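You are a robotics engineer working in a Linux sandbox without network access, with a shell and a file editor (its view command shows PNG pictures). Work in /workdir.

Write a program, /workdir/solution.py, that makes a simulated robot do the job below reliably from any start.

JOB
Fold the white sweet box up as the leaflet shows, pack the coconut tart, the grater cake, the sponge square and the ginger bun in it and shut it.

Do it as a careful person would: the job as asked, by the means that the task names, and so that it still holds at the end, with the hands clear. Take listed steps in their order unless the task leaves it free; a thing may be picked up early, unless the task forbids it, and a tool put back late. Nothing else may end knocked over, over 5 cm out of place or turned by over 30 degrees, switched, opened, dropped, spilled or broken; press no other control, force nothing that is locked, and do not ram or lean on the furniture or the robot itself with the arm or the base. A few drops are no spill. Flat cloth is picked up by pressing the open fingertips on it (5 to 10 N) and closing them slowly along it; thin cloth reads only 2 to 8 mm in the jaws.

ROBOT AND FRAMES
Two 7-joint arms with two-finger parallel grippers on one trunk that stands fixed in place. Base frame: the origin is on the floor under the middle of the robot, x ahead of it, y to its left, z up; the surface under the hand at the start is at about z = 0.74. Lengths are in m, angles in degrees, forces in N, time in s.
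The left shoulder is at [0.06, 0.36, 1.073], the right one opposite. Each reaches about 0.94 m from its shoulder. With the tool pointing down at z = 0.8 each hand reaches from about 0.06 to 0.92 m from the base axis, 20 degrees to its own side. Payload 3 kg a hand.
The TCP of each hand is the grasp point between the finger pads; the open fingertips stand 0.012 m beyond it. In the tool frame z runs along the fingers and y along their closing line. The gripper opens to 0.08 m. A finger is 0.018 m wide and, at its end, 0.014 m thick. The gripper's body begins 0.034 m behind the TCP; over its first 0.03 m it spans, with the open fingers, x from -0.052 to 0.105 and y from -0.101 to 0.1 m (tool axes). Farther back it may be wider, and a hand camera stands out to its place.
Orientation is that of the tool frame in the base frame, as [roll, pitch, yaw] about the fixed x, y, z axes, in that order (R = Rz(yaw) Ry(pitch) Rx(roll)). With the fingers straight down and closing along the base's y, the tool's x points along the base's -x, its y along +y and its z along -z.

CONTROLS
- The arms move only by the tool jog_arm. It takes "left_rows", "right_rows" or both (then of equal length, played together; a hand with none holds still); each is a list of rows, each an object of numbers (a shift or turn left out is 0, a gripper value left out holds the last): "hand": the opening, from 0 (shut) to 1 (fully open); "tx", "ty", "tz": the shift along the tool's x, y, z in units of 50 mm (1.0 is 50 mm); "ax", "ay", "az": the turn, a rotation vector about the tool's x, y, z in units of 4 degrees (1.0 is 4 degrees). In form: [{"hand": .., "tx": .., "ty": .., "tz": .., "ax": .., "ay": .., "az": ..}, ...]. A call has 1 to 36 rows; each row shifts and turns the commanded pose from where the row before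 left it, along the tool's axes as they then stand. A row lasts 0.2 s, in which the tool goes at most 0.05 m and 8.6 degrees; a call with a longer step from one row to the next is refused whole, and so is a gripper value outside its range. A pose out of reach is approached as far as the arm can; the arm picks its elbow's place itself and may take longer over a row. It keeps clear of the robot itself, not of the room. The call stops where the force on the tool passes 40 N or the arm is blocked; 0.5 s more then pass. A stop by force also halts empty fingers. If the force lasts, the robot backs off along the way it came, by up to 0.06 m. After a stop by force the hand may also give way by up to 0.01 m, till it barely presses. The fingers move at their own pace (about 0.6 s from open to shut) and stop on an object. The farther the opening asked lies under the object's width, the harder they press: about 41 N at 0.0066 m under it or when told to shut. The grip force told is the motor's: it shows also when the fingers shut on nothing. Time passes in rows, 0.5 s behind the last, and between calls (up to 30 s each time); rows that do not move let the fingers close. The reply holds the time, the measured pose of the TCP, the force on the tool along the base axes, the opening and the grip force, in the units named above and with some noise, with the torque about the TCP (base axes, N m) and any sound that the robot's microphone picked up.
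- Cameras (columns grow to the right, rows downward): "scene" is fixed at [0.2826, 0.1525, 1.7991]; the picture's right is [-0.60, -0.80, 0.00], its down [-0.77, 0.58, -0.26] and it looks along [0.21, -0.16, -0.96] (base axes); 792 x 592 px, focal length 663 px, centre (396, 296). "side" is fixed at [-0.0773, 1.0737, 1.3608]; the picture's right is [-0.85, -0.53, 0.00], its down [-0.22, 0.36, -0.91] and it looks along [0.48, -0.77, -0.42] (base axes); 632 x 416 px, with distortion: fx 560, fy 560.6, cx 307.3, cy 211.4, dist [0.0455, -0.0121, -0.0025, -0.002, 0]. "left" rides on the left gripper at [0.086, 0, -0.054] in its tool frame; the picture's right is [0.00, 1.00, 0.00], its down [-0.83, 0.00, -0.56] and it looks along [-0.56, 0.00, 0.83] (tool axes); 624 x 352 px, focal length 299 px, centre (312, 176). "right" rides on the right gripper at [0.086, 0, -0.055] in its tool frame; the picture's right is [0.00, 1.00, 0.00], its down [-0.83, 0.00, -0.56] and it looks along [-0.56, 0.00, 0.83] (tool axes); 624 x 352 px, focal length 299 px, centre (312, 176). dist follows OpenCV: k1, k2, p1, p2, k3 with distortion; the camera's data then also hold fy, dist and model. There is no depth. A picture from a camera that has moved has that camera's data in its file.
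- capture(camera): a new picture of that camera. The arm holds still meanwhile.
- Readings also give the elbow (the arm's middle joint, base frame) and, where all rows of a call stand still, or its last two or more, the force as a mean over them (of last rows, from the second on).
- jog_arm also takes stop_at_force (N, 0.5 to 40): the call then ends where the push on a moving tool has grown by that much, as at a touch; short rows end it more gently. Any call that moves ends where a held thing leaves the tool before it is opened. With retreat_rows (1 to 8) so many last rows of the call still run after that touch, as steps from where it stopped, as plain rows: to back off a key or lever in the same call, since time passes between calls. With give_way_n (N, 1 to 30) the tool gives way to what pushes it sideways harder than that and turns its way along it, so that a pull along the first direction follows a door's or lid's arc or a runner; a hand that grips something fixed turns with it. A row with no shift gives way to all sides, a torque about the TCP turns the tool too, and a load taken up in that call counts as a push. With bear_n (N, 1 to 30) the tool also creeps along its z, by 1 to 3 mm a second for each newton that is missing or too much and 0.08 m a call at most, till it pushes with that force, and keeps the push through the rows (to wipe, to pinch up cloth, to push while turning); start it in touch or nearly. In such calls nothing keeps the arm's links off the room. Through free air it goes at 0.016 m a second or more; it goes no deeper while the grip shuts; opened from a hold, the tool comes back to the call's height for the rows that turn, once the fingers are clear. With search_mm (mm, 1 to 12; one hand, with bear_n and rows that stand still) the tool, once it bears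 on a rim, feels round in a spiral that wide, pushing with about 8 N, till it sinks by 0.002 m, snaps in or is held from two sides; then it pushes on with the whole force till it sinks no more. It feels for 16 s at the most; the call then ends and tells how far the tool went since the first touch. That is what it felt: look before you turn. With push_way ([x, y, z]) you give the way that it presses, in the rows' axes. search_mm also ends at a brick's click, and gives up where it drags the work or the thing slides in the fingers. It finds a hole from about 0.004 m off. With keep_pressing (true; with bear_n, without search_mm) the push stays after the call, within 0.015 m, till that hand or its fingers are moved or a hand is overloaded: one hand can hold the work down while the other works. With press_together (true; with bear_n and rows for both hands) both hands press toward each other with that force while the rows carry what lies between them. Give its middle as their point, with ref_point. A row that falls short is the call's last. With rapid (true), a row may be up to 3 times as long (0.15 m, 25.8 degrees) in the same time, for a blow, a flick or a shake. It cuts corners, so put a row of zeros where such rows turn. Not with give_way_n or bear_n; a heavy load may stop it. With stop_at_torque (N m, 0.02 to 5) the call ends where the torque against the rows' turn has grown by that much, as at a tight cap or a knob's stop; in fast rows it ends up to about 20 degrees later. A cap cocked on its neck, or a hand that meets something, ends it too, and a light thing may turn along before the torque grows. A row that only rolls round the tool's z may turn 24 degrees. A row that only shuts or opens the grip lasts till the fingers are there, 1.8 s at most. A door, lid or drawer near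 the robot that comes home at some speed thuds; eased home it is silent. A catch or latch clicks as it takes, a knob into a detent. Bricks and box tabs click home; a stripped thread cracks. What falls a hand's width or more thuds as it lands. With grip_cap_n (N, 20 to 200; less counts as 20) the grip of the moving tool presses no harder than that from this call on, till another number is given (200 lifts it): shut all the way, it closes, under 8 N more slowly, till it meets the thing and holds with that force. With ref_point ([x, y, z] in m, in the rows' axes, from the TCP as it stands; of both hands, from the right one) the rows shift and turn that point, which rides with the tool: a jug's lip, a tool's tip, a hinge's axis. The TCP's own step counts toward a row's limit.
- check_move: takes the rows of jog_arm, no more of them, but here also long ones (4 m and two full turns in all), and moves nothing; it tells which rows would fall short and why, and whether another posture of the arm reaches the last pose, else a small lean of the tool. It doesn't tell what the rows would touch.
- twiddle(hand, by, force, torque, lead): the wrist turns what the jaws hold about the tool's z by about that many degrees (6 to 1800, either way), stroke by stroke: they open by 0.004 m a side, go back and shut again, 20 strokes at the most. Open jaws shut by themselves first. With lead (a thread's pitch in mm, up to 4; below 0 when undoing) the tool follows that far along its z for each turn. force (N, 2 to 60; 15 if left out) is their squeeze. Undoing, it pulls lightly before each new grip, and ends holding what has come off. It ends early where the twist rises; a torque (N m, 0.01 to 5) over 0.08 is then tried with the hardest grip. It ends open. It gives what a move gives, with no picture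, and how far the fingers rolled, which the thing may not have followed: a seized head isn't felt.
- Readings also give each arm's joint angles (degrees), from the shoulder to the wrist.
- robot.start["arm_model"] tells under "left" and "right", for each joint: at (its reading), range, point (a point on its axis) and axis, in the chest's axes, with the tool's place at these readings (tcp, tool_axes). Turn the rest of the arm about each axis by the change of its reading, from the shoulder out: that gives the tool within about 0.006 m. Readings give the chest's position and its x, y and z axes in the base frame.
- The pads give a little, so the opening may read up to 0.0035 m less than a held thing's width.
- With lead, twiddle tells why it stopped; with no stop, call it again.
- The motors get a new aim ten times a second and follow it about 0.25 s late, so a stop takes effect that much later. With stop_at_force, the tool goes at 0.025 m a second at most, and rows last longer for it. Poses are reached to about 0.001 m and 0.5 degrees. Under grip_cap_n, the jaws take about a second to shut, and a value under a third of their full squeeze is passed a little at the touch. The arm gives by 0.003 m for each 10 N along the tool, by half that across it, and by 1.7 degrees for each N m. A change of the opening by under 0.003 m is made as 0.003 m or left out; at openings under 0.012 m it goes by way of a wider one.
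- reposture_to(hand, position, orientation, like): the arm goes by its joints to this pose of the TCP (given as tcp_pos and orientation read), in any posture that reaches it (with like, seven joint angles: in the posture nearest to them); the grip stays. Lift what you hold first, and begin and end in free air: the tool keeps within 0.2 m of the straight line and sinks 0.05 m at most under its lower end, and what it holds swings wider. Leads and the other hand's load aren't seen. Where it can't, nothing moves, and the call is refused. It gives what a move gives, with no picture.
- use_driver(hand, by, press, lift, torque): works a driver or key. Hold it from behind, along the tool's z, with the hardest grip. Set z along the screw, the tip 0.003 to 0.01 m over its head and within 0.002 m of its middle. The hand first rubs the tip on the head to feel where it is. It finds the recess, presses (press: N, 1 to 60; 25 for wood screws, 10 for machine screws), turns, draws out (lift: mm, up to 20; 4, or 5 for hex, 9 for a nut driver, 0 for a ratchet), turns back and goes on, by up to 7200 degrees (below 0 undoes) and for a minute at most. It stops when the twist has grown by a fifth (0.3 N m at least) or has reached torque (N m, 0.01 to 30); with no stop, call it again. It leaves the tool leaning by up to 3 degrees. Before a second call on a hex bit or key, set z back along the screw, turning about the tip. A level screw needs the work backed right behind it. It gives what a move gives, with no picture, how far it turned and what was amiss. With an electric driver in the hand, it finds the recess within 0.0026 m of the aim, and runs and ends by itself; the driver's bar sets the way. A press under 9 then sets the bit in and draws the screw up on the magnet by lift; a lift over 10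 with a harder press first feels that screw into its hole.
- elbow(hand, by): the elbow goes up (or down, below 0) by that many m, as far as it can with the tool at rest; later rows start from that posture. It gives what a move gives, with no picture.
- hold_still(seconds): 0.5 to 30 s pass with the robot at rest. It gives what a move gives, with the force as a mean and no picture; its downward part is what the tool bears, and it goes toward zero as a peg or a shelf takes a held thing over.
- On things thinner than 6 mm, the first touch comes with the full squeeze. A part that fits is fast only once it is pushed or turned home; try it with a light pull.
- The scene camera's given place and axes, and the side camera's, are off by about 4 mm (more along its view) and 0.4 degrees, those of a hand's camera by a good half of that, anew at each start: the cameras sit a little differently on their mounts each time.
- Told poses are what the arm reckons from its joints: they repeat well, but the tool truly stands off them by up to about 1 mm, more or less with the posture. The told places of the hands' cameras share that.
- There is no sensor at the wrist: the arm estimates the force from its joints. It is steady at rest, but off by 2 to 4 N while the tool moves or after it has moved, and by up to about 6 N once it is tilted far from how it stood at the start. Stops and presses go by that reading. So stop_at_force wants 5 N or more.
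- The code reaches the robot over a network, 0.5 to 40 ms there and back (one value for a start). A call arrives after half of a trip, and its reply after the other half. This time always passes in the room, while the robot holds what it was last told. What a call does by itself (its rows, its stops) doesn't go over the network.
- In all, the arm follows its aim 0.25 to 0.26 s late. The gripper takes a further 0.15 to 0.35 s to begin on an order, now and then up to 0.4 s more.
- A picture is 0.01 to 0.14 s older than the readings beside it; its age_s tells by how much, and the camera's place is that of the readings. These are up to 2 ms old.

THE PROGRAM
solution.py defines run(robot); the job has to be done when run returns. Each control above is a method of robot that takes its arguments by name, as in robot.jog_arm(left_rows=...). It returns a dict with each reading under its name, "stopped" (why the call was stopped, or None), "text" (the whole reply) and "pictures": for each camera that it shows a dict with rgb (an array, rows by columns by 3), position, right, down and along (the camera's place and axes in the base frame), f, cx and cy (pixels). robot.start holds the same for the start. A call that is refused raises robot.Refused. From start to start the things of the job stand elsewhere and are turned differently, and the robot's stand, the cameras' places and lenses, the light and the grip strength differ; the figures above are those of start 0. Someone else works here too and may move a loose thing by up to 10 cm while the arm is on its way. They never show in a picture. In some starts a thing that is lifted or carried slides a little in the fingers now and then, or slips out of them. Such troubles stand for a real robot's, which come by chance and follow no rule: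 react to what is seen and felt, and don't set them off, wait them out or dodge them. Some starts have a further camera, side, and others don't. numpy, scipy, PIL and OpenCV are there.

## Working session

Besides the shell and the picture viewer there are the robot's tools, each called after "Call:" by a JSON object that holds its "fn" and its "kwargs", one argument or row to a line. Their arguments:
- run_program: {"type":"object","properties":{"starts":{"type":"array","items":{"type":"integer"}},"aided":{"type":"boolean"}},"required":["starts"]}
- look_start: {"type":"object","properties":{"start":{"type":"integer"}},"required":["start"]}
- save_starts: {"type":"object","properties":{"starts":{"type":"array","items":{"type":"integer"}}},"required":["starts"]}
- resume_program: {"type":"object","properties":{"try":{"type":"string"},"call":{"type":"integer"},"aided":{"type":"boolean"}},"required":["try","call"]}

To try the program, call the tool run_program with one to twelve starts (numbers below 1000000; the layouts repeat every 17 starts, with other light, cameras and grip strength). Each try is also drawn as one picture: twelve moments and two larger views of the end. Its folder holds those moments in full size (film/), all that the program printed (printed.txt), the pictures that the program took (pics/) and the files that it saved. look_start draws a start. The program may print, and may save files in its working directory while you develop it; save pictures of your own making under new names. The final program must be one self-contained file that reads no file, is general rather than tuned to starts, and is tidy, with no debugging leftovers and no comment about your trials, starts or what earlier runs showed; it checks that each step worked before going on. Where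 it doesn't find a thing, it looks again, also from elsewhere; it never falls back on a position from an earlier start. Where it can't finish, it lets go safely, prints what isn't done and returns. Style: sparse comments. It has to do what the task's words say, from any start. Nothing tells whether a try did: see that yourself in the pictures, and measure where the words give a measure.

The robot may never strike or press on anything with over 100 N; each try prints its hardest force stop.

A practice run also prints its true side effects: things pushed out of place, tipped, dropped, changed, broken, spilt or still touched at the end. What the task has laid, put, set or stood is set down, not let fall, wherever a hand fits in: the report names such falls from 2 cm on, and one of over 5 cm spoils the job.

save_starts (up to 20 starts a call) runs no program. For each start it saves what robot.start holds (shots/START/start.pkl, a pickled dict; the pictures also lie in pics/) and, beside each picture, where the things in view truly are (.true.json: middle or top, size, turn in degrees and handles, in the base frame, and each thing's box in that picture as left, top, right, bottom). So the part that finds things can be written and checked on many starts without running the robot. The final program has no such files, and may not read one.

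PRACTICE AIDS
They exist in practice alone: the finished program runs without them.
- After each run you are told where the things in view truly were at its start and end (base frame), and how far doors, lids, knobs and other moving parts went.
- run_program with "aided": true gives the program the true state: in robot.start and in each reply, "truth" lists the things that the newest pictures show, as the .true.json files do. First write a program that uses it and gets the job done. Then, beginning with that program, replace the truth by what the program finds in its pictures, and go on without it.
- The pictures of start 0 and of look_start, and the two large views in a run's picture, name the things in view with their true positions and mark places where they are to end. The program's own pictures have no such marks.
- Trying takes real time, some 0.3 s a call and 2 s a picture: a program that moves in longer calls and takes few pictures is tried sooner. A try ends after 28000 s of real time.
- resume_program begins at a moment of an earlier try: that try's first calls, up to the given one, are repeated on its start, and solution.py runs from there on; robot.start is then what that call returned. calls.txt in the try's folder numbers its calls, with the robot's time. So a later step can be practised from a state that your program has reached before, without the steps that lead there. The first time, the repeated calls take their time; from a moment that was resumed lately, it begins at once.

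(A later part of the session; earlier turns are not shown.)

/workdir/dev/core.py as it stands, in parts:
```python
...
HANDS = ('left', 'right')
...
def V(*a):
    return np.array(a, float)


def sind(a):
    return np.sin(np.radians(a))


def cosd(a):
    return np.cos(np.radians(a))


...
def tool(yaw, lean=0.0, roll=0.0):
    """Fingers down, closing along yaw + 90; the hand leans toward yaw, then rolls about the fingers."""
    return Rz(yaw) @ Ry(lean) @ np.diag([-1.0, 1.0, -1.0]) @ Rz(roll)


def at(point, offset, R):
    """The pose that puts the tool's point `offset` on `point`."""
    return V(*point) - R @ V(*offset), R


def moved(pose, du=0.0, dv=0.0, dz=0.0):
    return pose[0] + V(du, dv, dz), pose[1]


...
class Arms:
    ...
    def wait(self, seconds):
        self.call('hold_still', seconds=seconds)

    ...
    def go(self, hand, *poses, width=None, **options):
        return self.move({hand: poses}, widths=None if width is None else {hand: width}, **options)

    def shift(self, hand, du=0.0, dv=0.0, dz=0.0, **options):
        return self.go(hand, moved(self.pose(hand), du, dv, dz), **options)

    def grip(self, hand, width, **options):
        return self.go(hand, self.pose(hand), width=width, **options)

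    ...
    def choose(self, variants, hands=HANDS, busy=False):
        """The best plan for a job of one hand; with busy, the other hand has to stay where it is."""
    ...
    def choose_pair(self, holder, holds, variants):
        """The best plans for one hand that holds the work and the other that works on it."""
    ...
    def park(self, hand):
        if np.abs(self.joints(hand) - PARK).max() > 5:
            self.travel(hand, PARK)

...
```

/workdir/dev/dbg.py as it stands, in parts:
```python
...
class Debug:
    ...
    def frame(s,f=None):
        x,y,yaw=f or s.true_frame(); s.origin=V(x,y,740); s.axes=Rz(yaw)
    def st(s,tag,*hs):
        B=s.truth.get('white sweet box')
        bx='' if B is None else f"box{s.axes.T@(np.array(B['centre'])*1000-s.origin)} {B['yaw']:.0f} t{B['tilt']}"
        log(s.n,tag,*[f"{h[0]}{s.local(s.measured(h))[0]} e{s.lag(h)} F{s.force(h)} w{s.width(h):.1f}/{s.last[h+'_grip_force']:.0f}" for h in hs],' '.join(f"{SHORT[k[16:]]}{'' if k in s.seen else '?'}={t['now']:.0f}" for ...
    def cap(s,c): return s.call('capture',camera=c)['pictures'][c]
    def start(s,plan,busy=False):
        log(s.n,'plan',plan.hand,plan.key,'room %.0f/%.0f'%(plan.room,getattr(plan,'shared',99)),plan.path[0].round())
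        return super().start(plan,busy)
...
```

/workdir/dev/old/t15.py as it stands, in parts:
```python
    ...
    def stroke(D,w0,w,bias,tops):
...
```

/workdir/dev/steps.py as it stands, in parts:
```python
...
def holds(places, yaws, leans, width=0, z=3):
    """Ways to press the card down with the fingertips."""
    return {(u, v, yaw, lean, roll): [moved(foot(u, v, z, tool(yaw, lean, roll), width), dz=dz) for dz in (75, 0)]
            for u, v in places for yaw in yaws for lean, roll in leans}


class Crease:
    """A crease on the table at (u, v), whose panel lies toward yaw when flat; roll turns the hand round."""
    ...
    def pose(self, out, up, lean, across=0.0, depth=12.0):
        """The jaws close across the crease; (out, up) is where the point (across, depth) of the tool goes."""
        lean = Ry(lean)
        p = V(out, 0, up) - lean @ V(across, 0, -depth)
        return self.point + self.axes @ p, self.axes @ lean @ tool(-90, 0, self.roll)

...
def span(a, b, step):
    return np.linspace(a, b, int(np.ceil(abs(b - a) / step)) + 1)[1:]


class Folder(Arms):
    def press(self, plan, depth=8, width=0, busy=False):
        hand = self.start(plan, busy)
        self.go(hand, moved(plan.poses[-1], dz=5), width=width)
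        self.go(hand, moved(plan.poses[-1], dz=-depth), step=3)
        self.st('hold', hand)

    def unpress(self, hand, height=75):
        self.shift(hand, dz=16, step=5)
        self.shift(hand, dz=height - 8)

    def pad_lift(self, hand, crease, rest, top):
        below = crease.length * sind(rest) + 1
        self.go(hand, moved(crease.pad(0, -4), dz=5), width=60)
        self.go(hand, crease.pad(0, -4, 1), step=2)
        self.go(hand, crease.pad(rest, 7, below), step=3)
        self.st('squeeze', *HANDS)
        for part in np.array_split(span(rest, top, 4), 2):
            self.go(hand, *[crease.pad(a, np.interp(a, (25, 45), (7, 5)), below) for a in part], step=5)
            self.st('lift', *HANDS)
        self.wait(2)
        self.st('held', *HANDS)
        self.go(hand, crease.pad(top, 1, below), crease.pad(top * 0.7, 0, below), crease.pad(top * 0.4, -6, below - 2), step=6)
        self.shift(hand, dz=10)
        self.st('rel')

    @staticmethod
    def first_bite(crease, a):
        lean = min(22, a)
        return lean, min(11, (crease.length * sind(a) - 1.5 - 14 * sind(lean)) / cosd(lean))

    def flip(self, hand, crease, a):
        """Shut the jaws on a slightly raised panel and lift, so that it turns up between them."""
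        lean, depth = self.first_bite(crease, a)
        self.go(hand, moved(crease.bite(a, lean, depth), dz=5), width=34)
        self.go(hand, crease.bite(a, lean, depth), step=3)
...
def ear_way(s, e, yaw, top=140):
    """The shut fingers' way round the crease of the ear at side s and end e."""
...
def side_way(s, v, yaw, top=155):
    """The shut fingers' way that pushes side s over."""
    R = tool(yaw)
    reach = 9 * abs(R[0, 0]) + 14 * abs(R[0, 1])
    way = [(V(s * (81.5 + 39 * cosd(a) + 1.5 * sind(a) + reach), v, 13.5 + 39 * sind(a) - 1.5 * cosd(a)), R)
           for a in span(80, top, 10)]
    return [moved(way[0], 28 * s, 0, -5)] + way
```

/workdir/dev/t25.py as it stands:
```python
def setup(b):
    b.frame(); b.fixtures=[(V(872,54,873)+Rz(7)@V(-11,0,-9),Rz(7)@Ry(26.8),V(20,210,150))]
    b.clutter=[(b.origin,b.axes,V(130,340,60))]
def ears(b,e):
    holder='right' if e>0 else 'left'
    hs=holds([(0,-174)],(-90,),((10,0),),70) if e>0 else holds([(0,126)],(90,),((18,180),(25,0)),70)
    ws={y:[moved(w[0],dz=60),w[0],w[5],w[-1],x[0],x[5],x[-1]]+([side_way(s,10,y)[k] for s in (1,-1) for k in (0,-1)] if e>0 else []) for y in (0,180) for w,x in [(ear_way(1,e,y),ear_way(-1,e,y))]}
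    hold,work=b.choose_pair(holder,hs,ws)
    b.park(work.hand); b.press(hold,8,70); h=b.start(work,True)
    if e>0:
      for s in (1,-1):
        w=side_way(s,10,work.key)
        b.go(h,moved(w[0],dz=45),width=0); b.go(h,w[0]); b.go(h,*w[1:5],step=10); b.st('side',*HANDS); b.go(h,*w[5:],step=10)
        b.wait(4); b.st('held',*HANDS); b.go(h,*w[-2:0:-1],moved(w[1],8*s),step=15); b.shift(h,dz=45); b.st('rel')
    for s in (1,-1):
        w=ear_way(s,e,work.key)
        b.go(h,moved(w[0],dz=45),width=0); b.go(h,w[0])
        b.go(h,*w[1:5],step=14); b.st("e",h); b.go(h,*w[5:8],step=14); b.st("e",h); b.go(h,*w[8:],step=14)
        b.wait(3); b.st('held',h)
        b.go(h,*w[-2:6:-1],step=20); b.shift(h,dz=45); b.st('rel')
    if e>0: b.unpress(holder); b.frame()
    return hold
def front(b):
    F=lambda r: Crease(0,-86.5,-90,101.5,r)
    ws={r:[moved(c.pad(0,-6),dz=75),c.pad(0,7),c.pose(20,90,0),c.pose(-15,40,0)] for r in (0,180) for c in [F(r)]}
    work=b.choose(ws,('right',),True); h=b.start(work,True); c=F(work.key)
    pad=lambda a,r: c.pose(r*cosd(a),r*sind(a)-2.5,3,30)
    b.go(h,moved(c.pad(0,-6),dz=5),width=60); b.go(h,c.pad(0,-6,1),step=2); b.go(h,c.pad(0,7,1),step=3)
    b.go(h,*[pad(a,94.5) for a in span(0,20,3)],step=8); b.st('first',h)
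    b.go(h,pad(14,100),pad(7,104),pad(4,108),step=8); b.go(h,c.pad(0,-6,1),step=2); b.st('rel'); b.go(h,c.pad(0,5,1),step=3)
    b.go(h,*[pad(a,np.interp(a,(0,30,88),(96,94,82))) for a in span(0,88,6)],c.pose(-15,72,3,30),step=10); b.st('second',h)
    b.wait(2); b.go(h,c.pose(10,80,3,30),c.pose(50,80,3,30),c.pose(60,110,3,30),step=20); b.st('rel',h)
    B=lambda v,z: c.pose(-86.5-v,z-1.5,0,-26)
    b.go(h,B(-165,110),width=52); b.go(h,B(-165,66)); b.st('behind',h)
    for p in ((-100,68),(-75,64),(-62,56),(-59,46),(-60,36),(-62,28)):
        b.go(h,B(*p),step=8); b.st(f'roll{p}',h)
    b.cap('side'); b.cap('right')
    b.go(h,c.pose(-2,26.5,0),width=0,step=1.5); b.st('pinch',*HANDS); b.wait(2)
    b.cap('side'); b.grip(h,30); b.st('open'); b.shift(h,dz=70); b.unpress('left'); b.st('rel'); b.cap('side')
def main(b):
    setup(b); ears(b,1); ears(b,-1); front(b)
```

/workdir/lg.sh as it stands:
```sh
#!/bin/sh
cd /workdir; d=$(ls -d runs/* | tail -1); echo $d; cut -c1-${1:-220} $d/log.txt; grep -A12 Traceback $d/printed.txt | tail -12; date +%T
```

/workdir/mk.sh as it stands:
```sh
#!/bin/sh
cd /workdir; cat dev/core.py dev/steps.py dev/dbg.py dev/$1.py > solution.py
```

Call:
{"fn": "resume_program", "kwargs": {
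  "try": "037_start3",
  "call": 58,
  "aided": true
}}

```text
start 3: the program ran to its end; ended at 109 s after 0 calls; force stops 0; side effects: none; picture: runs/042_start3/film.png
truly, at the start (base frame, m): white sweet box middle [0.5, 0.208, 0.741], turned -7.0 degrees; coconut tart middle [0.635, -0.133, 0.762], turned 162.0 degrees; white sweet box inside top [0.501, 0.21, 0.743], turned -7.0 degrees; grater cake middle [0.609, -0.211, 0.762], turned 166.0 degrees; sponge square middle [0.583, -0.288, 0.762], turned 157.0 degrees; ginger bun middle [0.557, -0.366, 0.762], turned 162.0 degrees; cooling board middle [0.596, -0.249, 0.746], turned 162.0 degrees; white sweet box right side middle [0.606, 0.195, 0.741], turned to 0.0 degrees (shut 90.0, open 0.0); white sweet box right back ear middle [0.62, 0.304, 0.741], turned to 0.0 degrees (shut 90.0, open 0.0); white sweet box right front ear middle [0.592, 0.083, 0.741], turned to -0.0 degrees (shut 90.0, open 0.0); leaflet middle [0.872, 0.054, 0.873], turned -83.0 degrees; white sweet box back wall middle [0.514, 0.318, 0.741], turned to -0.0 degrees (shut 90.0, open 0.0); white sweet box front wall middle [0.486, 0.098, 0.741], turned to -0.0 degrees (shut 90.0, open 0.0); white sweet box wall top middle [0.483, 0.07, 0.741], turned to -0.0 degrees (shut 90.0, open 0.0); white sweet box right lid wing middle [0.623, 0.415, 0.741], turned to 0.0 degrees (shut 90.0, open 0.0); white sweet box inner wall middle [0.48, 0.043, 0.741], turned to 0.0 degrees (shut 90.0, open 0.0)
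truly, at the end (base frame, m): white sweet box middle [0.497, 0.209, 0.742], turned -6.0 degrees; coconut tart middle [0.635, -0.133, 0.762], turned 162.0 degrees; white sweet box inside top [0.497, 0.211, 0.743], turned -6.0 degrees; grater cake middle [0.609, -0.211, 0.762], turned 166.0 degrees; ginger bun middle [0.557, -0.366, 0.762], turned 162.0 degrees; white sweet box left side middle [0.408, 0.219, 0.765], turned to 70.6 degrees (shut 90.0, open 0.0); white sweet box left back ear middle [0.42, 0.329, 0.765], turned to 0.1 degrees (shut 90.0, open 0.0); white sweet box left front ear middle [0.396, 0.107, 0.765], turned to 0.7 degrees (shut 90.0, open 0.0); white sweet box back wall middle [0.509, 0.32, 0.742], turned to -0.0 degrees (shut 90.0, open 0.0); white sweet box front wall middle [0.485, 0.098, 0.742], turned to 0.2 degrees (shut 90.0, open 0.0); white sweet box wall top middle [0.482, 0.071, 0.742], turned to -0.0 degrees (shut 90.0, open 0.0); white sweet box right side middle [0.586, 0.199, 0.765], turned to 69.8 degrees (shut 90.0, open 0.0); white sweet box inner wall middle [0.479, 0.043, 0.742], turned to -0.0 degrees (shut 90.0, open 0.0); white sweet box right back ear middle [0.598, 0.309, 0.765], turned to 0.6 degrees (shut 90.0, open 0.0); white sweet box right front ear middle [0.574, 0.087, 0.765], turned to 0.0 degrees (shut 90.0, open 0.0); white sweet box left lid wing middle [0.425, 0.438, 0.742], turned to 1.3 degrees (shut 90.0, open 0.0)
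truly, parts that move: white sweet box right side turns from 90 (shut) to 0 (open) degrees: 0 at the start, 0 to 69.8 on the way, 69.8 at the end; white sweet box right back ear turns from 90 (shut) to 0 (open) degrees: 0 at the start, 0 to 0.6 on the way, 0.6 at the end; white sweet box right front ear turns from 90 (shut) to 0 (open) degrees: -0 at the start, -0 to -0 on the way, 0 at the end; white sweet box back wall turns from 90 (shut) to 0 (open) degrees: -0 at the start, -0 to -0 on the way, -0 at the end; white sweet box front wall turns from 90 (shut) to 0 (open) degrees: -0 at the start, -0 to 0.2 on the way, 0.2 at the end; white sweet box wall top turns from 90 (shut) to 0 (open) degrees: -0 at the start, -0 to -0 on the way, -0 at the end; white sweet box right lid wing turns from 90 (shut) to 0 (open) degrees: 0 at the start, 0 to 0 on the way, 0 at the end; white sweet box inner wall turns from 90 (shut) to 0 (open) degrees: 0 at the start, 0 to 0 on the way, -0 at the end
```

```bash
cd /workdir && ./lg.sh 200
```

```text
runs/042_start3
TROUBLE no two postures reach the work together
0 halt l[-49.  454.9 335.9] e[0. 0. 0.] F[ 2.1 -0.3  0.9] w30.0/0 r[-95.8  -0.1 111.7] e[0. 0. 0.] F[4.1 2.2 1. ] w30.0/0 LS=71 RS=70 box[0. 0. 2.] -6 t0
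07:11:24
```

```bash
cd /workdir && python - <<'E'
s=open('dev/t25.py').read()
i=s.index("    ws={y:"); j=s.index("    hold,work=")
s=s[:i]+"    ws={(y,y2):([moved(side_way(1,10,y2)[0],dz=60)]+[side_way(s,10,y2)[k] for s in (1,-1) for k in (0,-1)] if e>0 else [])+[moved(w[0],dz=60),w[0],w[5],w[-1],x[0],x[5],x[-1]] for y in (0,180) for y2 in ((y-90,y+90) if e>0 else (0,)) for w,x in [(ear_way(1,e,y),ear_way(-1,e,y))]}\n"+s[j:]
s=s.replace("side_way(s,10,work.key)","side_way(s,10,work.key[1])").replace("ear_way(s,e,work.key)","ear_way(s,e,work.key[0])").replace("b.go(h,moved(w[0],dz=45),width=0); b.go(h,w[0])\n","b.go(h,moved(w[0],dz=60),width=0); b.go(h,w[0])\n").replace("step=20); b.shift(h,dz=45)","step=20); b.shift(h,dz=60)")
open('dev/t25.py','w').write(s)
E
./mk.sh t25
```

```text
(no output)
```

Call:
{"fn": "resume_program", "kwargs": {
  "try": "037_start3",
  "call": 58,
  "aided": true
}}

```text
start 3: the program ran to its end; ended at 151 s after 23 calls; force stops 1, the hardest at 40 N; side effects: sweet box inner is still touched; sweet box right back ear is still touched; picture: runs/043_start3/film.png
truly, at the start (base frame, m): white sweet box middle [0.5, 0.208, 0.741], turned -7.0 degrees; coconut tart middle [0.635, -0.133, 0.762], turned 162.0 degrees; white sweet box inside top [0.501, 0.21, 0.743], turned -7.0 degrees; grater cake middle [0.609, -0.211, 0.762], turned 166.0 degrees; sponge square middle [0.583, -0.288, 0.762], turned 157.0 degrees; ginger bun middle [0.557, -0.366, 0.762], turned 162.0 degrees; cooling board middle [0.596, -0.249, 0.746], turned 162.0 degrees; white sweet box right side middle [0.606, 0.195, 0.741], turned to 0.0 degrees (shut 90.0, open 0.0); white sweet box right back ear middle [0.62, 0.304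, 0.741], turned to 0.0 degrees (shut 90.0, open 0.0); white sweet box right front ear middle [0.592, 0.083, 0.741], turned to -0.0 degrees (shut 90.0, open 0.0); leaflet middle [0.872, 0.054, 0.873], turned -83.0 degrees; white sweet box back wall middle [0.514, 0.318, 0.741], turned to -0.0 degrees (shut 90.0, open 0.0); white sweet box front wall middle [0.486, 0.098, 0.741], turned to -0.0 degrees (shut 90.0, open 0.0); white sweet box wall top middle [0.483, 0.07, 0.741], turned to -0.0 degrees (shut 90.0, open 0.0); white sweet box right lid wing middle [0.623, 0.415, 0.741], turned to 0.0 degrees (shut 90.0, open 0.0); white sweet box inner wall middle [0.48, 0.043, 0.741], turned to 0.0 degrees (shut 90.0, open 0.0)
truly, at the end (base frame, m): white sweet box middle [0.474, 0.201, 0.742], turned -1.0 degrees; coconut tart middle [0.635, -0.133, 0.762], turned 162.0 degrees; white sweet box inside top [0.474, 0.203, 0.743], turned -1.0 degrees; grater cake middle [0.609, -0.211, 0.762], turned 166.0 degrees; white sweet box inner wall middle [0.471, 0.034, 0.741], turned to 0.2 degrees (shut 90.0, open 0.0); white sweet box right back ear middle [0.553, 0.31, 0.766], turned to 10.4 degrees (shut 90.0, open 0.0); white sweet box wall top middle [0.471, 0.062, 0.741], turned to -0.2 degrees (shut 90.0, open 0.0); white sweet box front wall middle [0.472, 0.09, 0.742], turned to 0.1 degrees (shut 90.0, open 0.0); white sweet box right front ear middle [0.556, 0.087, 0.766], turned to -3.2 degrees (shut 90.0, open 0.0); white sweet box back wall middle [0.476, 0.312, 0.742], turned to -0.4 degrees (shut 90.0, open 0.0); white sweet box right lid wing middle [0.574, 0.42, 0.742], turned to 0.8 degrees (shut 90.0, open 0.0); white sweet box left front ear middle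 [0.384, 0.09, 0.765], turned to -6.9 degrees (shut 90.0, open 0.0); white sweet box right side middle [0.556, 0.199, 0.766], turned to 89.0 degrees (shut 90.0, open 0.0); white sweet box lid middle [0.478, 0.418, 0.742], turned to 0.3 degrees (shut 90.0, open 0.0); white sweet box left back ear middle [0.389, 0.313, 0.766], turned to -7.1 degrees (shut 90.0, open 0.0); white sweet box left side middle [0.39, 0.203, 0.766], turned to 83.9 degrees (shut 90.0, open 0.0)
truly, parts that move: white sweet box right side turns from 90 (shut) to 0 (open) degrees: 0 at the start, 0 to 144 on the way, 89 at the end; white sweet box right back ear turns from 90 (shut) to 0 (open) degrees: 0 at the start, -17 to 16.7 on the way, 10.4 at the end; white sweet box right front ear turns from 90 (shut) to 0 (open) degrees: -0 at the start, -16.7 to -0 on the way, -3.2 at the end; white sweet box back wall turns from 90 (shut) to 0 (open) degrees: -0 at the start, -1 to 0.1 on the way, -0.4 at the end; white sweet box front wall turns from 90 (shut) to 0 (open) degrees: -0 at the start, -0 to 0.2 on the way, 0.1 at the end; white sweet box wall top turns from 90 (shut) to 0 (open) degrees: -0 at the start, -0.2 to -0 on the way, -0.2 at the end; white sweet box right lid wing turns from 90 (shut) to 0 (open) degrees: 0 at the start, 0 to 0.9 on the way, 0.8 at the end; white sweet box inner wall turns from 90 (shut) to 0 (open) degrees: 0 at the start, 0 to 0.2 on the way, 0.2 at the end
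```

```bash
cd /workdir && ./lg.sh 200
```

```text
runs/043_start3
1 repost left 110.4 [-40.2  -5.    5.  124.9   0.7  55.1 -35.5] [-35.  -5.   0. 125.   0.  55. -35.]
1 plan right (0, -174, -90, 10, 0) room 22/20 [  -0.   33.   40.  126.  -32.   24. -201.]
4 hold r[   0.1 -175.5   16.1] e[0.1 0.6 7.7] F[-1.5 -2.2 18.8] w70.0/0 LS=71 RS=70 box[0. 0. 2.] -6 t0
4 plan left (0, -90) room 27/20 [ 15.  25.   0. 120.  -0.  35. -81.]
8 side l[78.8 10.4 50.2] e[0.  0.4 1.4] F[ 4.8 -1.4  3.3] w0.0/34 r[   0.2 -175.4   16.1] e[0.2 0.7 7.7] F[-1.6 -1.8 19.3] w70.0/1 LS=71 RS=114 box[-1.  -0.1  1. ] -6 t0
10 held l[62.1 10.5 36.8] e[1.3 0.5 5.5] F[ 3.3  1.8 10.9] w0.0/34 r[   0.2 -175.4   16.1] e[0.2 0.7 7.7] F[-1.5 -1.3 19. ] w70.0/0 LS=71 RS=144 RB=-17 RF=-17 box[-1.  -0.1  1. ] -6 t0
12 rel LS=71 RS=83 RB=-4 RF=-3 box[-1.  -0.1  2. ] -6 t0
15 side l[-78.6  10.2  49.3] e[0.3 0.2 0.5] F[-3.7  1.8  2.3] w0.0/34 r[   0.6 -175.3   16.3] e[0.6 0.8 7.9] F[-1.3 -1.1 19. ] w70.0/1 LS=116 RS=83 RB=-4 RF=-3 box[1.  0.1 2. ] -6 t0
17 held l[-60.1  10.5  35.7] e[0.7 0.5 4.4] F[-4.6  3.9 10.7] w0.0/34 r[   1.1 -175.3   16.3] e[1.1 0.8 7.9] F[-0.1 -0.9 17.9] w70.0/0 LS=146 LB=-22 LF=-22 RS=83 RB=-4 RF=-3 box[3.  0.3 1. ] -7 t0
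19 rel LS=84 LB=-7 LF=-7 RS=83 RB=-4 RF=-3 box[3.  0.3 2. ] -7 t0
22 e l[ 78.1 123.5  25.5] e[1.4 0.5 1.5] F[4.9 1.8 0.2] w0.0/34 LS?=84 LB?=-7 LF=-7 RS=100 RB=17 RF=-3 box[-2.1  0.8  2. ] -6 t0
23 jog_arm TEXT [] STOP stopped in row 3 (right hand): the force on the tool passed its limit at 40 N (the readings are from after the stop); the commanded pose is now the measured one
TROUBLE stopped in row 3 (right hand): the force on the tool passed its limit at 40 N (the readings are from after the stop); the commanded pose is now the measured one
23 halt l[ 59.7 119.2  27.5] e[0. 0. 0.] F[-0.6  0.1  0.3] w0.0/35 r[   0.6 -176.2   16.5] e[ 0.6 -0.1  8.1] F[-1.2 -0.7  9.2] w70.3/1 LS?=84 LB?=-7 LF=-7 RS=89 RB=10 RF=-3 box[-22.  -10.4   2. ] -1 t
07:12:24
```

```bash
cd /workdir && cat > dev/box.py <<'E'


# ---------------------------------------------------------------- the blank

def both(half):
    """An outline that is the same on either side of the v axis."""
    return half + [(-u, v) for u, v in half[::-1]]


WING = [(77, 142), (92, 147), (105, 157), (114, 171), (118, 188), (118, 277), (108, 291), (77, 291)]
# name: (parent, a point of its crease, the way it runs from there, outline on the flat blank)
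PANELS = {'base': (None, None, None, both([(81.5, -86.5), (81.5, 86.5)])),
          'front': ('base', (0, -86.5), -90, both([(82, -135.5), (82, -86.5)])),
          'top': ('front', (0, -135.5), -90, both([(78, -141.5), (78, -135.5)])),
          'inner': ('top', (0, -141.5), -90, both([(75, -188), (78, -141.5)])),
          'back': ('base', (0, 86.5), 90, both([(81, 86.5), (81, 135.5)])),
          'lid': ('back', (0, 135.5), 90, both([(77, 135.5), (77, 298)])),
          'flap': ('lid', (0, 298), 90, both([(72, 298), (60, 338)]))}
SIDES = {1: 'far', -1: 'near'}
ENDS = {1: 'back', -1: 'front'}
for s, name in SIDES.items():
    for part, (parent, (u, v), way, outline) in {
            'side': ('base', (81.5, 0), 90 - 90 * s, [(81.5, -83), (130, -83), (130, 84), (81.5, 84)]),
            'back ear': (name + ' side', (0, 84), 90, [(84, 84), (128, 84), (128, 120), (118, 140), (84, 140)]),
            'front ear': (name + ' side', (0, -83), -90, [(84, -142), (118, -142), (128, -122), (128, -83), (84, -83)]),
            'wing': ('lid', (77, 0), 90 - 90 * s, WING)}.items():
        PANELS[f'{name} {part}'] = parent, (s * u, v), way, [(s * u, v) for u, v in outline][::s]


def folded(name, angles):
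    """Shift and turn that take a panel from its place on the flat blank to its place at these crease angles."""
    parent, point, way, _ = PANELS[name]
    if parent is None:
        return np.zeros(3), np.eye(3)
    p, R = folded(parent, angles)
    turn = Rotation.from_rotvec(V(sind(way), -cosd(way), 0) * angles.get(name, 0), degrees=True).as_matrix()
    point = V(*point, 1.5)
    return p + R @ (point - turn @ point), R @ turn


def riding(name, angles, pose):
    """Where a pose that is given on the flat blank ends up when it rides on a panel."""
    p, R = folded(name, angles)
    return p + R @ pose[0], R @ pose[1]


def astride(u, v, way, roll):
    """On the flat blank: the jaws on the card's faces with their tips at (u, v), reaching in from `way`."""
    return at((u, v, 1.5), (0, 0, 12), tool(way, 90, roll))
E
cat > mk.sh <<'E'
#!/bin/sh
cd /workdir; cat dev/core.py dev/box.py dev/steps.py dev/dbg.py dev/$1.py > solution.py
E
sed -i 's#exec(open(./workdir/dev/steps.py.).read())#exec(open("/workdir/dev/box.py").read()); exec(open("/workdir/dev/steps.py").read())#' dev/off.py
python - <<'E'
s=open('/workdir/dev/t25.py').read()
i=s.index("def ears"); j=s.index("def front")
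new='''def ear(s,e,r,a,up=0): return riding(f'{SIDES[s]} {ENDS[e]} ear',{SIDES[s]+' side':83,f'{SIDES[s]} {ENDS[e]} ear':a},astride(s*(108+up),e*(83.5+42),90-90*s,r))
def ears(b,e):
    holder='right' if e>0 else 'left'
    hs=holds([(0,-174)],(-90,),((10,0),(5,180)),70) if e>0 else holds([(0,126)],(90,),((18,180),(25,0)),70)
    if e>0: ws={y:[moved(side_way(1,10,y)[0],dz=60)]+[side_way(s,10,y)[k] for s in (1,-1) for k in (0,-1)] for y in (90,-90)}
    else: ws={r:[ear(1,e,r,0,60),ear(1,e,r,0),ear(1,e,r,70),ear(1,e,r,145)] for r in (90,-90)}
    hold,work=b.choose_pair(holder,hs,ws)
    b.park(work.hand); b.press(hold,7,70); h=work.hand
    if e>0:
      b.start(work,True)
      for s in (1,-1):
        w=side_way(s,10,work.key)
        b.go(h,moved(w[0],dz=45),width=0); b.go(h,w[0]); b.go(h,*w[1:],step=10)
        b.wait(4); b.st('held',*HANDS); b.go(h,*w[-2:0:-1],moved(w[1],8*s),step=15); b.shift(h,dz=45); b.st('rel')
    for s in (1,-1):
        work=b.choose({r:[ear(s,e,r,0,60),ear(s,e,r,0),ear(s,e,r,70),ear(s,e,r,145)] for r in (90,-90)},(h,),True); b.start(work,True); r=work.key
        b.go(h,ear(s,e,r,0,30),width=28); b.go(h,ear(s,e,r,0)); b.grip(h,0); b.st('pinch',*HANDS)
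        b.go(h,*[ear(s,e,r,a) for a in span(0,75,8)],turn=8.3); b.st('half',*HANDS)
        b.go(h,*[ear(s,e,r,a) for a in span(75,145,8)],turn=8.3)
        b.wait(3); b.st('held',*HANDS)
        b.go(h,*[ear(s,e,r,a) for a in span(145,85,8)],turn=8.3); b.grip(h,20); b.go(h,ear(s,e,r,85,60)); b.st('rel')
    if e>0: b.unpress(holder); b.frame()
'''
open('/workdir/dev/t26.py','w').write(s[:i]+new+s[j:])
E
./mk.sh t26
```

```text
(no output)
```

Call:
{"fn": "resume_program", "kwargs": {
  "try": "037_start3",
  "call": 58,
  "aided": true
}}

```text
start 3: the program ran to its end; ended at 254 s after 76 calls; force stops 0; side effects: sweet box back is still touched; picture: runs/044_start3/film.png
truly, at the start (base frame, m): white sweet box middle [0.5, 0.208, 0.741], turned -7.0 degrees; coconut tart middle [0.635, -0.133, 0.762], turned 162.0 degrees; white sweet box inside top [0.501, 0.21, 0.743], turned -7.0 degrees; grater cake middle [0.609, -0.211, 0.762], turned 166.0 degrees; sponge square middle [0.583, -0.288, 0.762], turned 157.0 degrees; ginger bun middle [0.557, -0.366, 0.762], turned 162.0 degrees; cooling board middle [0.596, -0.249, 0.746], turned 162.0 degrees; white sweet box right side middle [0.606, 0.195, 0.741], turned to 0.0 degrees (shut 90.0, open 0.0); white sweet box right back ear middle [0.62, 0.304, 0.741], turned to 0.0 degrees (shut 90.0, open 0.0); white sweet box right front ear middle [0.592, 0.083, 0.741], turned to -0.0 degrees (shut 90.0, open 0.0); leaflet middle [0.872, 0.054, 0.873], turned -83.0 degrees; white sweet box back wall middle [0.514, 0.318, 0.741], turned to -0.0 degrees (shut 90.0, open 0.0); white sweet box front wall middle [0.486, 0.098, 0.741], turned to -0.0 degrees (shut 90.0, open 0.0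); white sweet box wall top middle [0.483, 0.07, 0.741], turned to -0.0 degrees (shut 90.0, open 0.0); white sweet box right lid wing middle [0.623, 0.415, 0.741], turned to 0.0 degrees (shut 90.0, open 0.0); white sweet box inner wall middle [0.48, 0.043, 0.741], turned to 0.0 degrees (shut 90.0, open 0.0)
truly, at the end (base frame, m): white sweet box middle [0.498, 0.212, 0.742], turned -6.0 degrees; coconut tart middle [0.635, -0.133, 0.762], turned 162.0 degrees; white sweet box inside top [0.499, 0.213, 0.743], turned -6.0 degrees; grater cake middle [0.609, -0.211, 0.762], turned 166.0 degrees; sponge square middle [0.583, -0.288, 0.762], turned 157.0 degrees; ginger bun middle [0.557, -0.366, 0.762], turned 162.0 degrees; white sweet box back wall middle [0.51, 0.322, 0.741], turned to -0.1 degrees (shut 90.0, open 0.0); white sweet box right back ear middle [0.565, 0.292, 0.769], turned to 82.3 degrees (shut 90.0, open 0.0); white sweet box left back ear middle [0.451, 0.304, 0.769], turned to 82.6 degrees (shut 90.0, open 0.0); white sweet box left front ear middle [0.434, 0.131, 0.769], turned to 82.3 degrees (shut 90.0, open 0.0); white sweet box lid middle [0.522, 0.428, 0.742], turned to 0.4 degrees (shut 90.0, open 0.0); white sweet box right front ear middle [0.544, 0.119, 0.769], turned to 82.0 degrees (shut 90.0, open 0.0); white sweet box front wall middle [0.486, 0.101, 0.742], turned to 0.5 degrees (shut 90.0, open 0.0); white sweet box wall top middle [0.483, 0.074, 0.744], turned to 36.7 degrees (shut 90.0, open 0.0); white sweet box left side middle [0.414, 0.221, 0.766], turned to 83.0 degrees (shut 90.0, open 0.0); white sweet box inner wall middle [0.481, 0.052, 0.76], turned to -1.1 degrees (shut 90.0, open 0.0)
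truly, parts that move: white sweet box right side turns from 90 (shut) to 0 (open) degrees: 0 at the start, 0 to 144.7 on the way, 83 at the end; white sweet box right back ear turns from 90 (shut) to 0 (open) degrees: 0 at the start, -18.6 to 145.1 on the way, 82.3 at the end; white sweet box right front ear turns from 90 (shut) to 0 (open) degrees: -0 at the start, -18.3 to 144.9 on the way, 82 at the end; white sweet box back wall turns from 90 (shut) to 0 (open) degrees: -0 at the start, -0.4 to 0.1 on the way, -0.1 at the end; white sweet box front wall turns from 90 (shut) to 0 (open) degrees: -0 at the start, -0.6 to 5.3 on the way, 0.5 at the end; white sweet box wall top turns from 90 (shut) to 0 (open) degrees: -0 at the start, -0.1 to 36.7 on the way, 36.7 at the end; white sweet box right lid wing turns from 90 (shut) to 0 (open) degrees: 0 at the start, 0 to 0.9 on the way, 0.8 at the end; white sweet box inner wall turns from 90 (shut) to 0 (open) degrees: 0 at the start, -1.1 to 12.1 on the way, -1.1 at the end
```

```bash
cd /workdir && ./lg.sh 200
```

```text
runs/044_start3
1 repost left 110.0 [-40.2  -5.    5.  124.9   0.7  55.1 -35.5] [-35.  -5.   0. 125.   0.  55. -35.]
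1 plan right (0, -174, -90, 5, 180) room 51/39 [ 20.  28.  22. 124. -14.  27. -32.]
5 hold r[   0.  -174.6   15.6] e[0.  0.4 6.9] F[-0.9 -2.7 16.3] w70.0/1 LS=71 RS=70 box[0. 0. 2.] -6 t0
5 plan left -90 room 39/39 [-21.  31.  36. 119. -29.  39. -61.]
10 held l[62.  10.4 36.3] e[1.3 0.4 5. ] F[ 5.6  1.1 10.7] w0.0/34 r[   0.2 -174.2   15.6] e[0.2 0.8 6.9] F[-0.2 -1.7 15.9] w70.0/0 LS=71 RS=145 RB=-19 RF=-18 box[-1.  -0.1  1. ] -6 t0
12 rel LS=71 RS=84 RB=-5 RF=-4 box[-1.  -0.1  1. ] -6 t0
16 held l[-60.2  10.3  35.3] e[0.6 0.3 4. ] F[-3.8  2.6 11.1] w0.0/34 r[   1.2 -174.    15.6] e[1.2 1.1 6.9] F[ 1.7 -1.1 14.9] w70.0/0 LS=146 LB=-23 LF=-23 RS=84 RB=-5 RF=-4 box[2.  0.2 1. ] -7 t0
18 rel LS=84 LB=-8 LF=-8 RS=84 RB=-5 RF=-4 box[2.  0.2 2. ] -7 t0
18 plan left 90 room 44/99 [ -1.  24.   4. 123.  -3.  41. -90.]
22 pinch l[ 86.2 125.6  40. ] e[0.  0.1 0.3] F[0.7 0.4 0.6] w2.6/45 r[   1.3 -173.6   15.6] e[1.3 1.5 6.9] F[ 2.3 -0.4 14.6] w70.0/0 LS?=84 LB?=-8 LF=-8 RS=83 RF=-4 box[0.9 1.1 2. ] -6 t0
23 half l[46.9 94.9 44.4] e[ 0.5  0.2 -0.2] F[-0.6  1.4 -1.5] w2.6/44 r[   1.3 -173.5   15.6] e[1.3 1.6 6.9] F[ 3.   0.3 13.4] w70.0/0 LS?=84 LB=-8 LF=-8 RS=83 RB=75 RF=-4 box[0.9 1.1 2. ] -6 t0
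25 held l[62.8 50.  42.6] e[ 0.2 -0.  -0. ] F[-1.3 -0.2  0.4] w2.6/44 r[   1.5 -173.6   15.6] e[1.5 1.5 6.9] F[ 2.8  0.7 14. ] w70.0/0 LS=84 LB=-8 LF=-8 RS=83 RB=145 RF=-4 box[0.9 1.1 2. ] -6 t0
28 rel LS?=84 LB=-8 LF=-8 RS=83 RB=82 RF=-4 box[1.9 1.2 2. ] -6 t0
28 plan left 90 room 42/99 [101.  25. -82. 161.  72.  24.  36.]
29 repost left 166.2 [ 77.3  -7.8 -71.3 148.6  -7.1  40.9  47.8] [ 81.   -9.5 -75.3 148.4 -10.1  41.2  49.9]
34 pinch l[-86.  124.9  40. ] e[ 0.2 -0.6  0.3] F[2.2 0.1 0. ] w2.6/44 r[   1.5 -173.7   15.6] e[1.5 1.4 6.9] F[ 2.6  0.7 13.9] w70.0/0 LS=82 LF=-8 RS?=83 RB?=82 RF=-4 box[0.9 1.1 2. ] -6 t0
35 half l[-46.8  94.9  44.7] e[-0.4  0.1  0.1] F[ 2.   5.6 -0.1] w2.6/44 r[   1.4 -173.6   15.6] e[1.4 1.5 6.9] F[ 2.9  0.7 13.9] w70.0/0 LS=83 LB=75 LF=-8 RS?=83 RB=82 RF=-4 box[0.9 1.1 2. ] -6 t0
37 held l[-63.4  49.9  43.2] e[-0.8 -0.1  0.6] F[1.9 4.3 2.5] w2.6/44 r[   1.4 -173.7   15.6] e[1.4 1.4 6.9] F[ 3.1  0.4 13.6] w70.0/0 LS=83 LB=145 LF=-8 RS=83 RB=82 RF=-4 box[-0.1  1.   2. ] -6 t0
40 rel LS=83 LB=83 LF=-8 RS?=83 RB=82 RF=-4 box[0.9 1.1 2. ] -6 t0
43 plan left (0, 126, 90, 18, 180) room 47/40 [  21.   14.  -20.  142.   43.   34. -133.]
47 hold l[  0.6 129.4  16.8] e[ 0.6 -0.3  6.6] F[-2.7 -1.5 19.1] w69.6/0 LS=83 LB=83 LF?=-8 RS=83 RB=82 RF?=-4 box[0. 0. 1.] -6 t0
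47 plan right -90 room 39/99 [  9.  49.  37.  91. -27.  55. -30.]
51 pinch l[  0.7 129.4  16.8] e[ 0.7 -0.3  6.6] F[-2.9 -1.4 19.9] w69.6/0 r[  86.3 -125.6   39.1] e[ 0.1 -0.1 -0.6] F[2.6 1.8 0.1] w2.6/44 LS?=83 LB=83 LF?=-8 RS=83 RB=82 box[0. 0. 1.] -6 t0
52 half l[  0.9 129.5  16.8] e[ 0.9 -0.2  6.6] F[-2.2 -1.9 19.3] w69.6/0 r[ 46.4 -94.   44.5] e[ 0.9  0.  -0.2] F[ 1.8  0.6 -1.7] w2.6/44 LS?=83 LB=83 LF?=-8 RS=83 RB=82 RF=75 box[1.  0.1 2. ] -6 t0
54 held l[  1.  129.5  16.8] e[ 1.  -0.2  6.6] F[-2.6 -1.3 19.7] w69.6/0 r[ 62.8 -48.2  42.5] e[ 0.8 -0.  -0.2] F[ 1.5 -3.6  0.8] w2.6/44 LS?=83 LB=83 LF?=-8 RS=83 RB=82 RF=145 box[1.  0.1 2. ] -6 t0
57 rel LS?=83 LB=83 LF?=-8 RS=83 RB=82 RF=82 box[1.  0.1 2. ] -6 t0
57 plan right 90 room 41/99 [ 57.  23.  -3. 127. -11.  27. -20.]
61 pinch l[  1.1 129.9  16.5] e[1.1 0.2 6.3] F[-2.2 -1.  19.7] w69.6/0 r[ -85.6 -125.2   39.7] e[ 0.6  0.3 -0. ] F[3.7 2.5 1.2] w2.6/44 LS=82 LB=83 RS?=83 RB=82 RF?=82 box[1.  0.1 2. ] -6 t0
62 half l[  1.  129.6  16.5] e[ 1.  -0.1  6.3] F[-2.4 -1.9 19.6] w70.0/0 r[-45.7 -93.7  44.7] e[-0.2  0.3 -0. ] F[ 2.   3.4 -1.2] w2.6/44 LS=83 LB=83 LF=75 RS?=83 RB=82 RF=82 box[0. 0. 2.] -6 t0
64 held l[  1.1 129.6  16.5] e[ 1.1 -0.1  6.3] F[-2.1 -1.4 19.6] w70.0/0 r[-62.3 -47.9  43. ] e[-0.4  0.3  0.3] F[5.  0.1 3.2] w2.6/44 LS=82 LB=83 LF=145 RS?=83 RB=82 RF=82 box[0. 0. 1.] -6 t0
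67 rel LS=83 LB=83 LF=82 RS?=83 RB=82 RF=82 box[0. 0. 2.] -6 t0
67 plan right 180 room 32/99 [ 39.  27.   5. 122.  -0.  29.  49.]
72 first r[   1.2 -149.9   44.2] e[ 1.2 -3.9 -0.7] F[ 0.5 -8.9  0.5] w60.7/5 LS?=83 LB=83 LF=82 FW=5 WT=13 RS?=83 IW=12 RB=82 RF=82 box[0.7 3.1 1. ] -6 t0
74 rel LS?=83 LB=83 LF=82 RS?=83 RB=82 RF=82 box[0.7 3.1 2. ] -6 t0
76 jog_arm TEXT ['right hand out of reach, approached as far as the arm can: row 16 (row 16: the arm would meet the other arm; short by 0.007 m and 0.0 degrees)'] STOP None
TROUBLE a pose was out of reach
76 halt l[  1.4 132.3  16.6] e[1.4 2.6 6.4] F[-1.1  3.5 17.8] w70.0/0 r[ -0.3 -58.1  93.5] e[0. 0. 0.] F[0.9 0.6 0.3] w59.4/0 LS=83 LB=83 LF=82 WT=37 RS?=83 RB=82 RF=82 box[0.7 3.1 2. ] -6 t0
07:15:29
```

```bash
cd /workdir && python - <<'E'
s=open('dev/steps.py').read()
i=s.index("    def pad_lift"); j=s.index("    @staticmethod\n    def first_bite")
s=s[:i]+'''    def stroke(self, hand, crease, top):
        """Press the pad against the flat panel's edge and take it up; True if the edge stayed on the pad."""
        self.go(hand, moved(crease.pad(0, -5), dz=4), width=60)
        self.go(hand, crease.pad(0, -5, 1), crease.pad(0, 7, 1), step=3)
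        self.go(hand, *[crease.pad(a, np.interp(a, (25, 45), (7, 5)), 1) for a in span(0, top, 4)], step=5)
        self.wait(1.5)
        self.st(f'stroke{top}', hand)
        held = self.last[hand + '_grip_force'] > 1.5
        self.go(hand, crease.pad(top, 1, 1), crease.pad(top * 0.7, -1, 1), crease.pad(top * 0.4, -7, 1), step=6)
        self.st('rel')
        return held

'''+s[j:]
open('dev/steps.py','w').write(s)
s=open('dev/t26.py').read()
i=s.index("def front"); 
s=s[:i]+'''def front(b):
    F=lambda r: Crease(0,-86.5,-90,101.5,r)
    ws={r:[moved(c.pad(0,-6),dz=75),c.pad(0,7),c.pose(25,82,3,30),c.pose(0,30,0)] for r in (0,180) for c in [F(r)]}
    work=b.choose(ws,('right',),True); h=b.start(work,True); c=F(work.key)
    pad=lambda a,r: c.pose(r*cosd(a),r*sind(a)-2.5,3,30)
    for top in (16,28): b.stroke(h,Crease(0,-135.5,-90,52.5,work.key),top)
    b.go(h,c.pad(0,-6,1),step=3); b.go(h,c.pad(0,5,1),step=3)
    b.go(h,*[pad(a,np.interp(a,(0,30,88),(96,93,82))) for a in span(0,76,6)],step=10); b.st('second',h)
    b.wait(2); b.go(h,c.pose(45,75,3,30),c.pose(70,70,3,30),c.pose(85,75,3,30),c.pose(85,110,3,30),step=20); b.st('rel',h)
    B=lambda v,z: c.pose(-86.5-v,z-1.5,0,-26)
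    b.go(h,B(-185,110),width=52); b.go(h,B(-185,52)); b.st('behind',h)
    for p in ((-140,58),(-100,66),(-75,64),(-62,56),(-59,46),(-60,36),(-62,28)):
        b.go(h,B(*p),step=8); b.st(f'roll{p}',h)
    b.cap('side'); b.cap('right')
    b.go(h,c.pose(-2,26.5,0),width=0,step=1.5); b.st('pinch',*HANDS); b.wait(2)
    b.cap('side'); b.grip(h,30); b.st('open'); b.shift(h,dz=70); b.unpress('left'); b.st('rel'); b.cap('side')
def main(b):
    setup(b); front(b)
'''
open('dev/t27.py','w').write(s)
E
./mk.sh t27
```

```text
(no output)
```

Call:
{"fn": "resume_program", "kwargs": {
  "try": "044_start3",
  "call": 125,
  "aided": true
}}

```text
start 3: the program ran to its end; ended at 285 s after 35 calls; force stops 0; side effects: none; picture: runs/045_start3/film.png
truly, at the start (base frame, m): white sweet box middle [0.5, 0.208, 0.741], turned -7.0 degrees; coconut tart middle [0.635, -0.133, 0.762], turned 162.0 degrees; white sweet box inside top [0.501, 0.21, 0.743], turned -7.0 degrees; grater cake middle [0.609, -0.211, 0.762], turned 166.0 degrees; sponge square middle [0.583, -0.288, 0.762], turned 157.0 degrees; ginger bun middle [0.557, -0.366, 0.762], turned 162.0 degrees; cooling board middle [0.596, -0.249, 0.746], turned 162.0 degrees; white sweet box right side middle [0.606, 0.195, 0.741], turned to 0.0 degrees (shut 90.0, open 0.0); white sweet box right back ear middle [0.62, 0.304, 0.741], turned to 0.0 degrees (shut 90.0, open 0.0); white sweet box right front ear middle [0.592, 0.083, 0.741], turned to -0.0 degrees (shut 90.0, open 0.0); leaflet middle [0.872, 0.054, 0.873], turned -83.0 degrees; white sweet box back wall middle [0.514, 0.318, 0.741], turned to -0.0 degrees (shut 90.0, open 0.0); white sweet box front wall middle [0.486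, 0.098, 0.741], turned to -0.0 degrees (shut 90.0, open 0.0); white sweet box wall top middle [0.483, 0.07, 0.741], turned to -0.0 degrees (shut 90.0, open 0.0); white sweet box right lid wing middle [0.623, 0.415, 0.741], turned to 0.0 degrees (shut 90.0, open 0.0); white sweet box inner wall middle [0.48, 0.043, 0.741], turned to 0.0 degrees (shut 90.0, open 0.0)
truly, at the end (base frame, m): white sweet box middle [0.498, 0.21, 0.742], turned -6.0 degrees; coconut tart middle [0.635, -0.133, 0.762], turned 162.0 degrees; white sweet box inside top [0.498, 0.212, 0.743], turned -6.0 degrees; grater cake middle [0.609, -0.211, 0.762], turned 166.0 degrees; sponge square middle [0.583, -0.288, 0.762], turned 157.0 degrees; ginger bun middle [0.557, -0.366, 0.762], turned 162.0 degrees; white sweet box back wall middle [0.51, 0.321, 0.742], turned to 0.0 degrees (shut 90.0, open 0.0); white sweet box left back ear middle [0.45, 0.303, 0.769], turned to 82.5 degrees (shut 90.0, open 0.0); white sweet box right back ear middle [0.564, 0.291, 0.769], turned to 82.2 degrees (shut 90.0, open 0.0); white sweet box right front ear middle [0.544, 0.118, 0.769], turned to 82.0 degrees (shut 90.0, open 0.0); white sweet box left front ear middle [0.433, 0.13, 0.769], turned to 82.3 degrees (shut 90.0, open 0.0); white sweet box front wall middle [0.486, 0.1, 0.742], turned to -0.1 degrees (shut 90.0, open 0.0); white sweet box inner wall middle [0.481, 0.054, 0.764], turned to -0.6 degrees (shut 90.0, open 0.0); white sweet box wall top middle [0.483, 0.073, 0.744], turned to 46.4 degrees (shut 90.0, open 0.0); white sweet box lid middle [0.521, 0.426, 0.741], turned to 0.0 degrees (shut 90.0, open 0.0); white sweet box right side middle [0.582, 0.201, 0.766], turned to 83.0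 degrees (shut 90.0, open 0.0)
truly, parts that move: white sweet box right side turns from 90 (shut) to 0 (open) degrees: 0 at the start, 0 to 144.7 on the way, 83 at the end; white sweet box right back ear turns from 90 (shut) to 0 (open) degrees: 0 at the start, -18.6 to 145.1 on the way, 82.2 at the end; white sweet box right front ear turns from 90 (shut) to 0 (open) degrees: -0 at the start, -18.3 to 144.9 on the way, 82 at the end; white sweet box back wall turns from 90 (shut) to 0 (open) degrees: -0 at the start, -0.4 to 5.3 on the way, 0 at the end; white sweet box front wall turns from 90 (shut) to 0 (open) degrees: -0 at the start, -0.6 to 14.4 on the way, -0.1 at the end; white sweet box wall top turns from 90 (shut) to 0 (open) degrees: -0 at the start, -0.1 to 88.5 on the way, 46.4 at the end; white sweet box right lid wing turns from 90 (shut) to 0 (open) degrees: 0 at the start, 0 to 0.9 on the way, 0.7 at the end; white sweet box inner wall turns from 90 (shut) to 0 (open) degrees: 0 at the start, -0.6 to 11.7 on the way, -0.6 at the end
```

```bash
cd /workdir && ./lg.sh 200
```

```text
runs/045_start3
0 plan right 180 room 17/99 [ 39.  27.   5. 122.  -0.  29.  50.]
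5 stroke16 r[   1.  -155.4   25.2] e[ 1.  -5.3 -1.8] F[  0.7 -11.5  -1.1] w61.1/6 RB=82 LB=83 LF=82 FW=3 LS?=83 WT=4 RF=82 IW=3 box[0.7 3.1 1. ] -6 t0
6 rel RB=82 LB=83 LF=82 LS?=83 RF=82 box[0.7 3.1 2. ] -6 t0
10 stroke28 r[   1.3 -151.4   35.9] e[ 1.3 -4.9 -1.3] F[  1.9 -11.8   0.5] w61.1/7 RB=82 LB=83 LF=82 FW=3 LS?=83 WT=11 RF=82 IW=11 box[0.7 3.1 1. ] -6 t0
11 rel RB=82 LB=83 LF=82 LS?=83 RF=82 box[0.7 3.1 1. ] -6 t0
14 second r[ -0.1 -78.1  94.1] e[-0.1 -0.5 -0.2] F[ 2.5 -1.2 -0.1] w59.7/2 BW=5 RB=82 LB=83 LF=82 FW=14 LS?=83 WT=86 RF=82 IW=12 box[0.7 3.1 9. ] -6 t5
16 rel r[  -0.  -142.5  125.1] e[-0.  -0.4  0. ] F[-0.9  1.9 -2.6] w59.4/0 RB=82 LB=83 LF=82 LS?=83 WT=46 RF=82 box[0.7 3.1 2. ] -6 t0
18 behind r[   0.  -210.9   63.8] e[ 0.   0.1 -0.2] F[1.7 1.7 2.4] w51.5/0 RB=82 LB=82 LF=82 LS?=83 WT=46 RF?=82 RS?=83 box[0.7 3.1 2. ] -6 t0
19 roll(-140, 58) r[   0.2 -165.2   70. ] e[0.2 0.8 0. ] F[ 2.8 -0.2  0. ] w51.5/0 RB=82 LB=82 LF=82 LS?=83 WT=46 RF=82 RS?=83 box[0.7 3.1 2. ] -6 t0
20 roll(-100, 66) r[   0.3 -126.1   77.6] e[ 0.3 -0.1 -0.4] F[ 1.1 -0.1 -1.6] w51.5/0 RB=82 LB=82 LF=82 LS?=83 WT=46 RF=82 RS?=83 box[0.7 3.1 2. ] -6 t0
21 roll(-75, 64) r[   0.3 -100.4   75.8] e[ 0.3  0.6 -0.2] F[ 2.4  1.  -0.2] w51.5/0 RB=82 LB=82 LF=82 LS?=83 WT=46 RF=82 RS?=83 box[0.7 3.1 2. ] -6 t0
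22 roll(-62, 56) r[ -0.4 -87.4  68.5] e[-0.4  0.6  0.5] F[2.4 1.2 0.5] w51.5/0 RB=82 LB=82 LF=82 LS=83 WT=46 RF=82 RS?=83 box[0.7 3.1 2. ] -6 t0
23 roll(-59, 46) r[  0.1 -84.7  57.7] e[ 0.1  0.3 -0.3] F[1.8 0.4 1.2] w51.5/0 RB=82 LB=82 LF=82 LS=83 WT=46 RF=82 RS?=83 box[0.7 3.1 2. ] -6 t0
24 roll(-60, 36) r[  0.2 -85.7  48. ] e[0.2 0.3 0. ] F[0.9 2.4 0.5] w51.5/0 RB=82 LB=82 LF=82 LS=83 WT=46 RF=82 RS?=83 box[0.7 3.1 2. ] -6 t0
25 roll(-62, 28) r[ -0.2 -87.6  39. ] e[-0.2  0.4 -1. ] F[3.8 1.5 2.1] w51.5/0 RB=82 LB=82 LF=82 LS=83 WT=46 RF=82 RS?=83 box[0.7 3.1 2. ] -6 t0
28 pinch l[  1.3 132.1  16.8] e[0.7 2.8 0. ] F[-1.   3.7 18.1] w70.0/0 r[  0.2 -84.6  39.5] e[ 0.2 -0.1 -0.5] F[ 3.6  1.6 -1.3] w0.0/35 RB=82 LB=82 LF=82 LS=83 WT=46 RF=82 RS?=83 box[0.7 3.1 2. ] -6 t
31 open RB=82 LB=82 LF=82 LS=83 WT=46 RF=82 RS?=83 box[0.7 3.1 2. ] -6 t0
34 rel RB=82 LB=82 LF=82 LS?=83 WT=46 RF=82 RS=83 box[0.9 1.1 2. ] -6 t0
07:18:26
```

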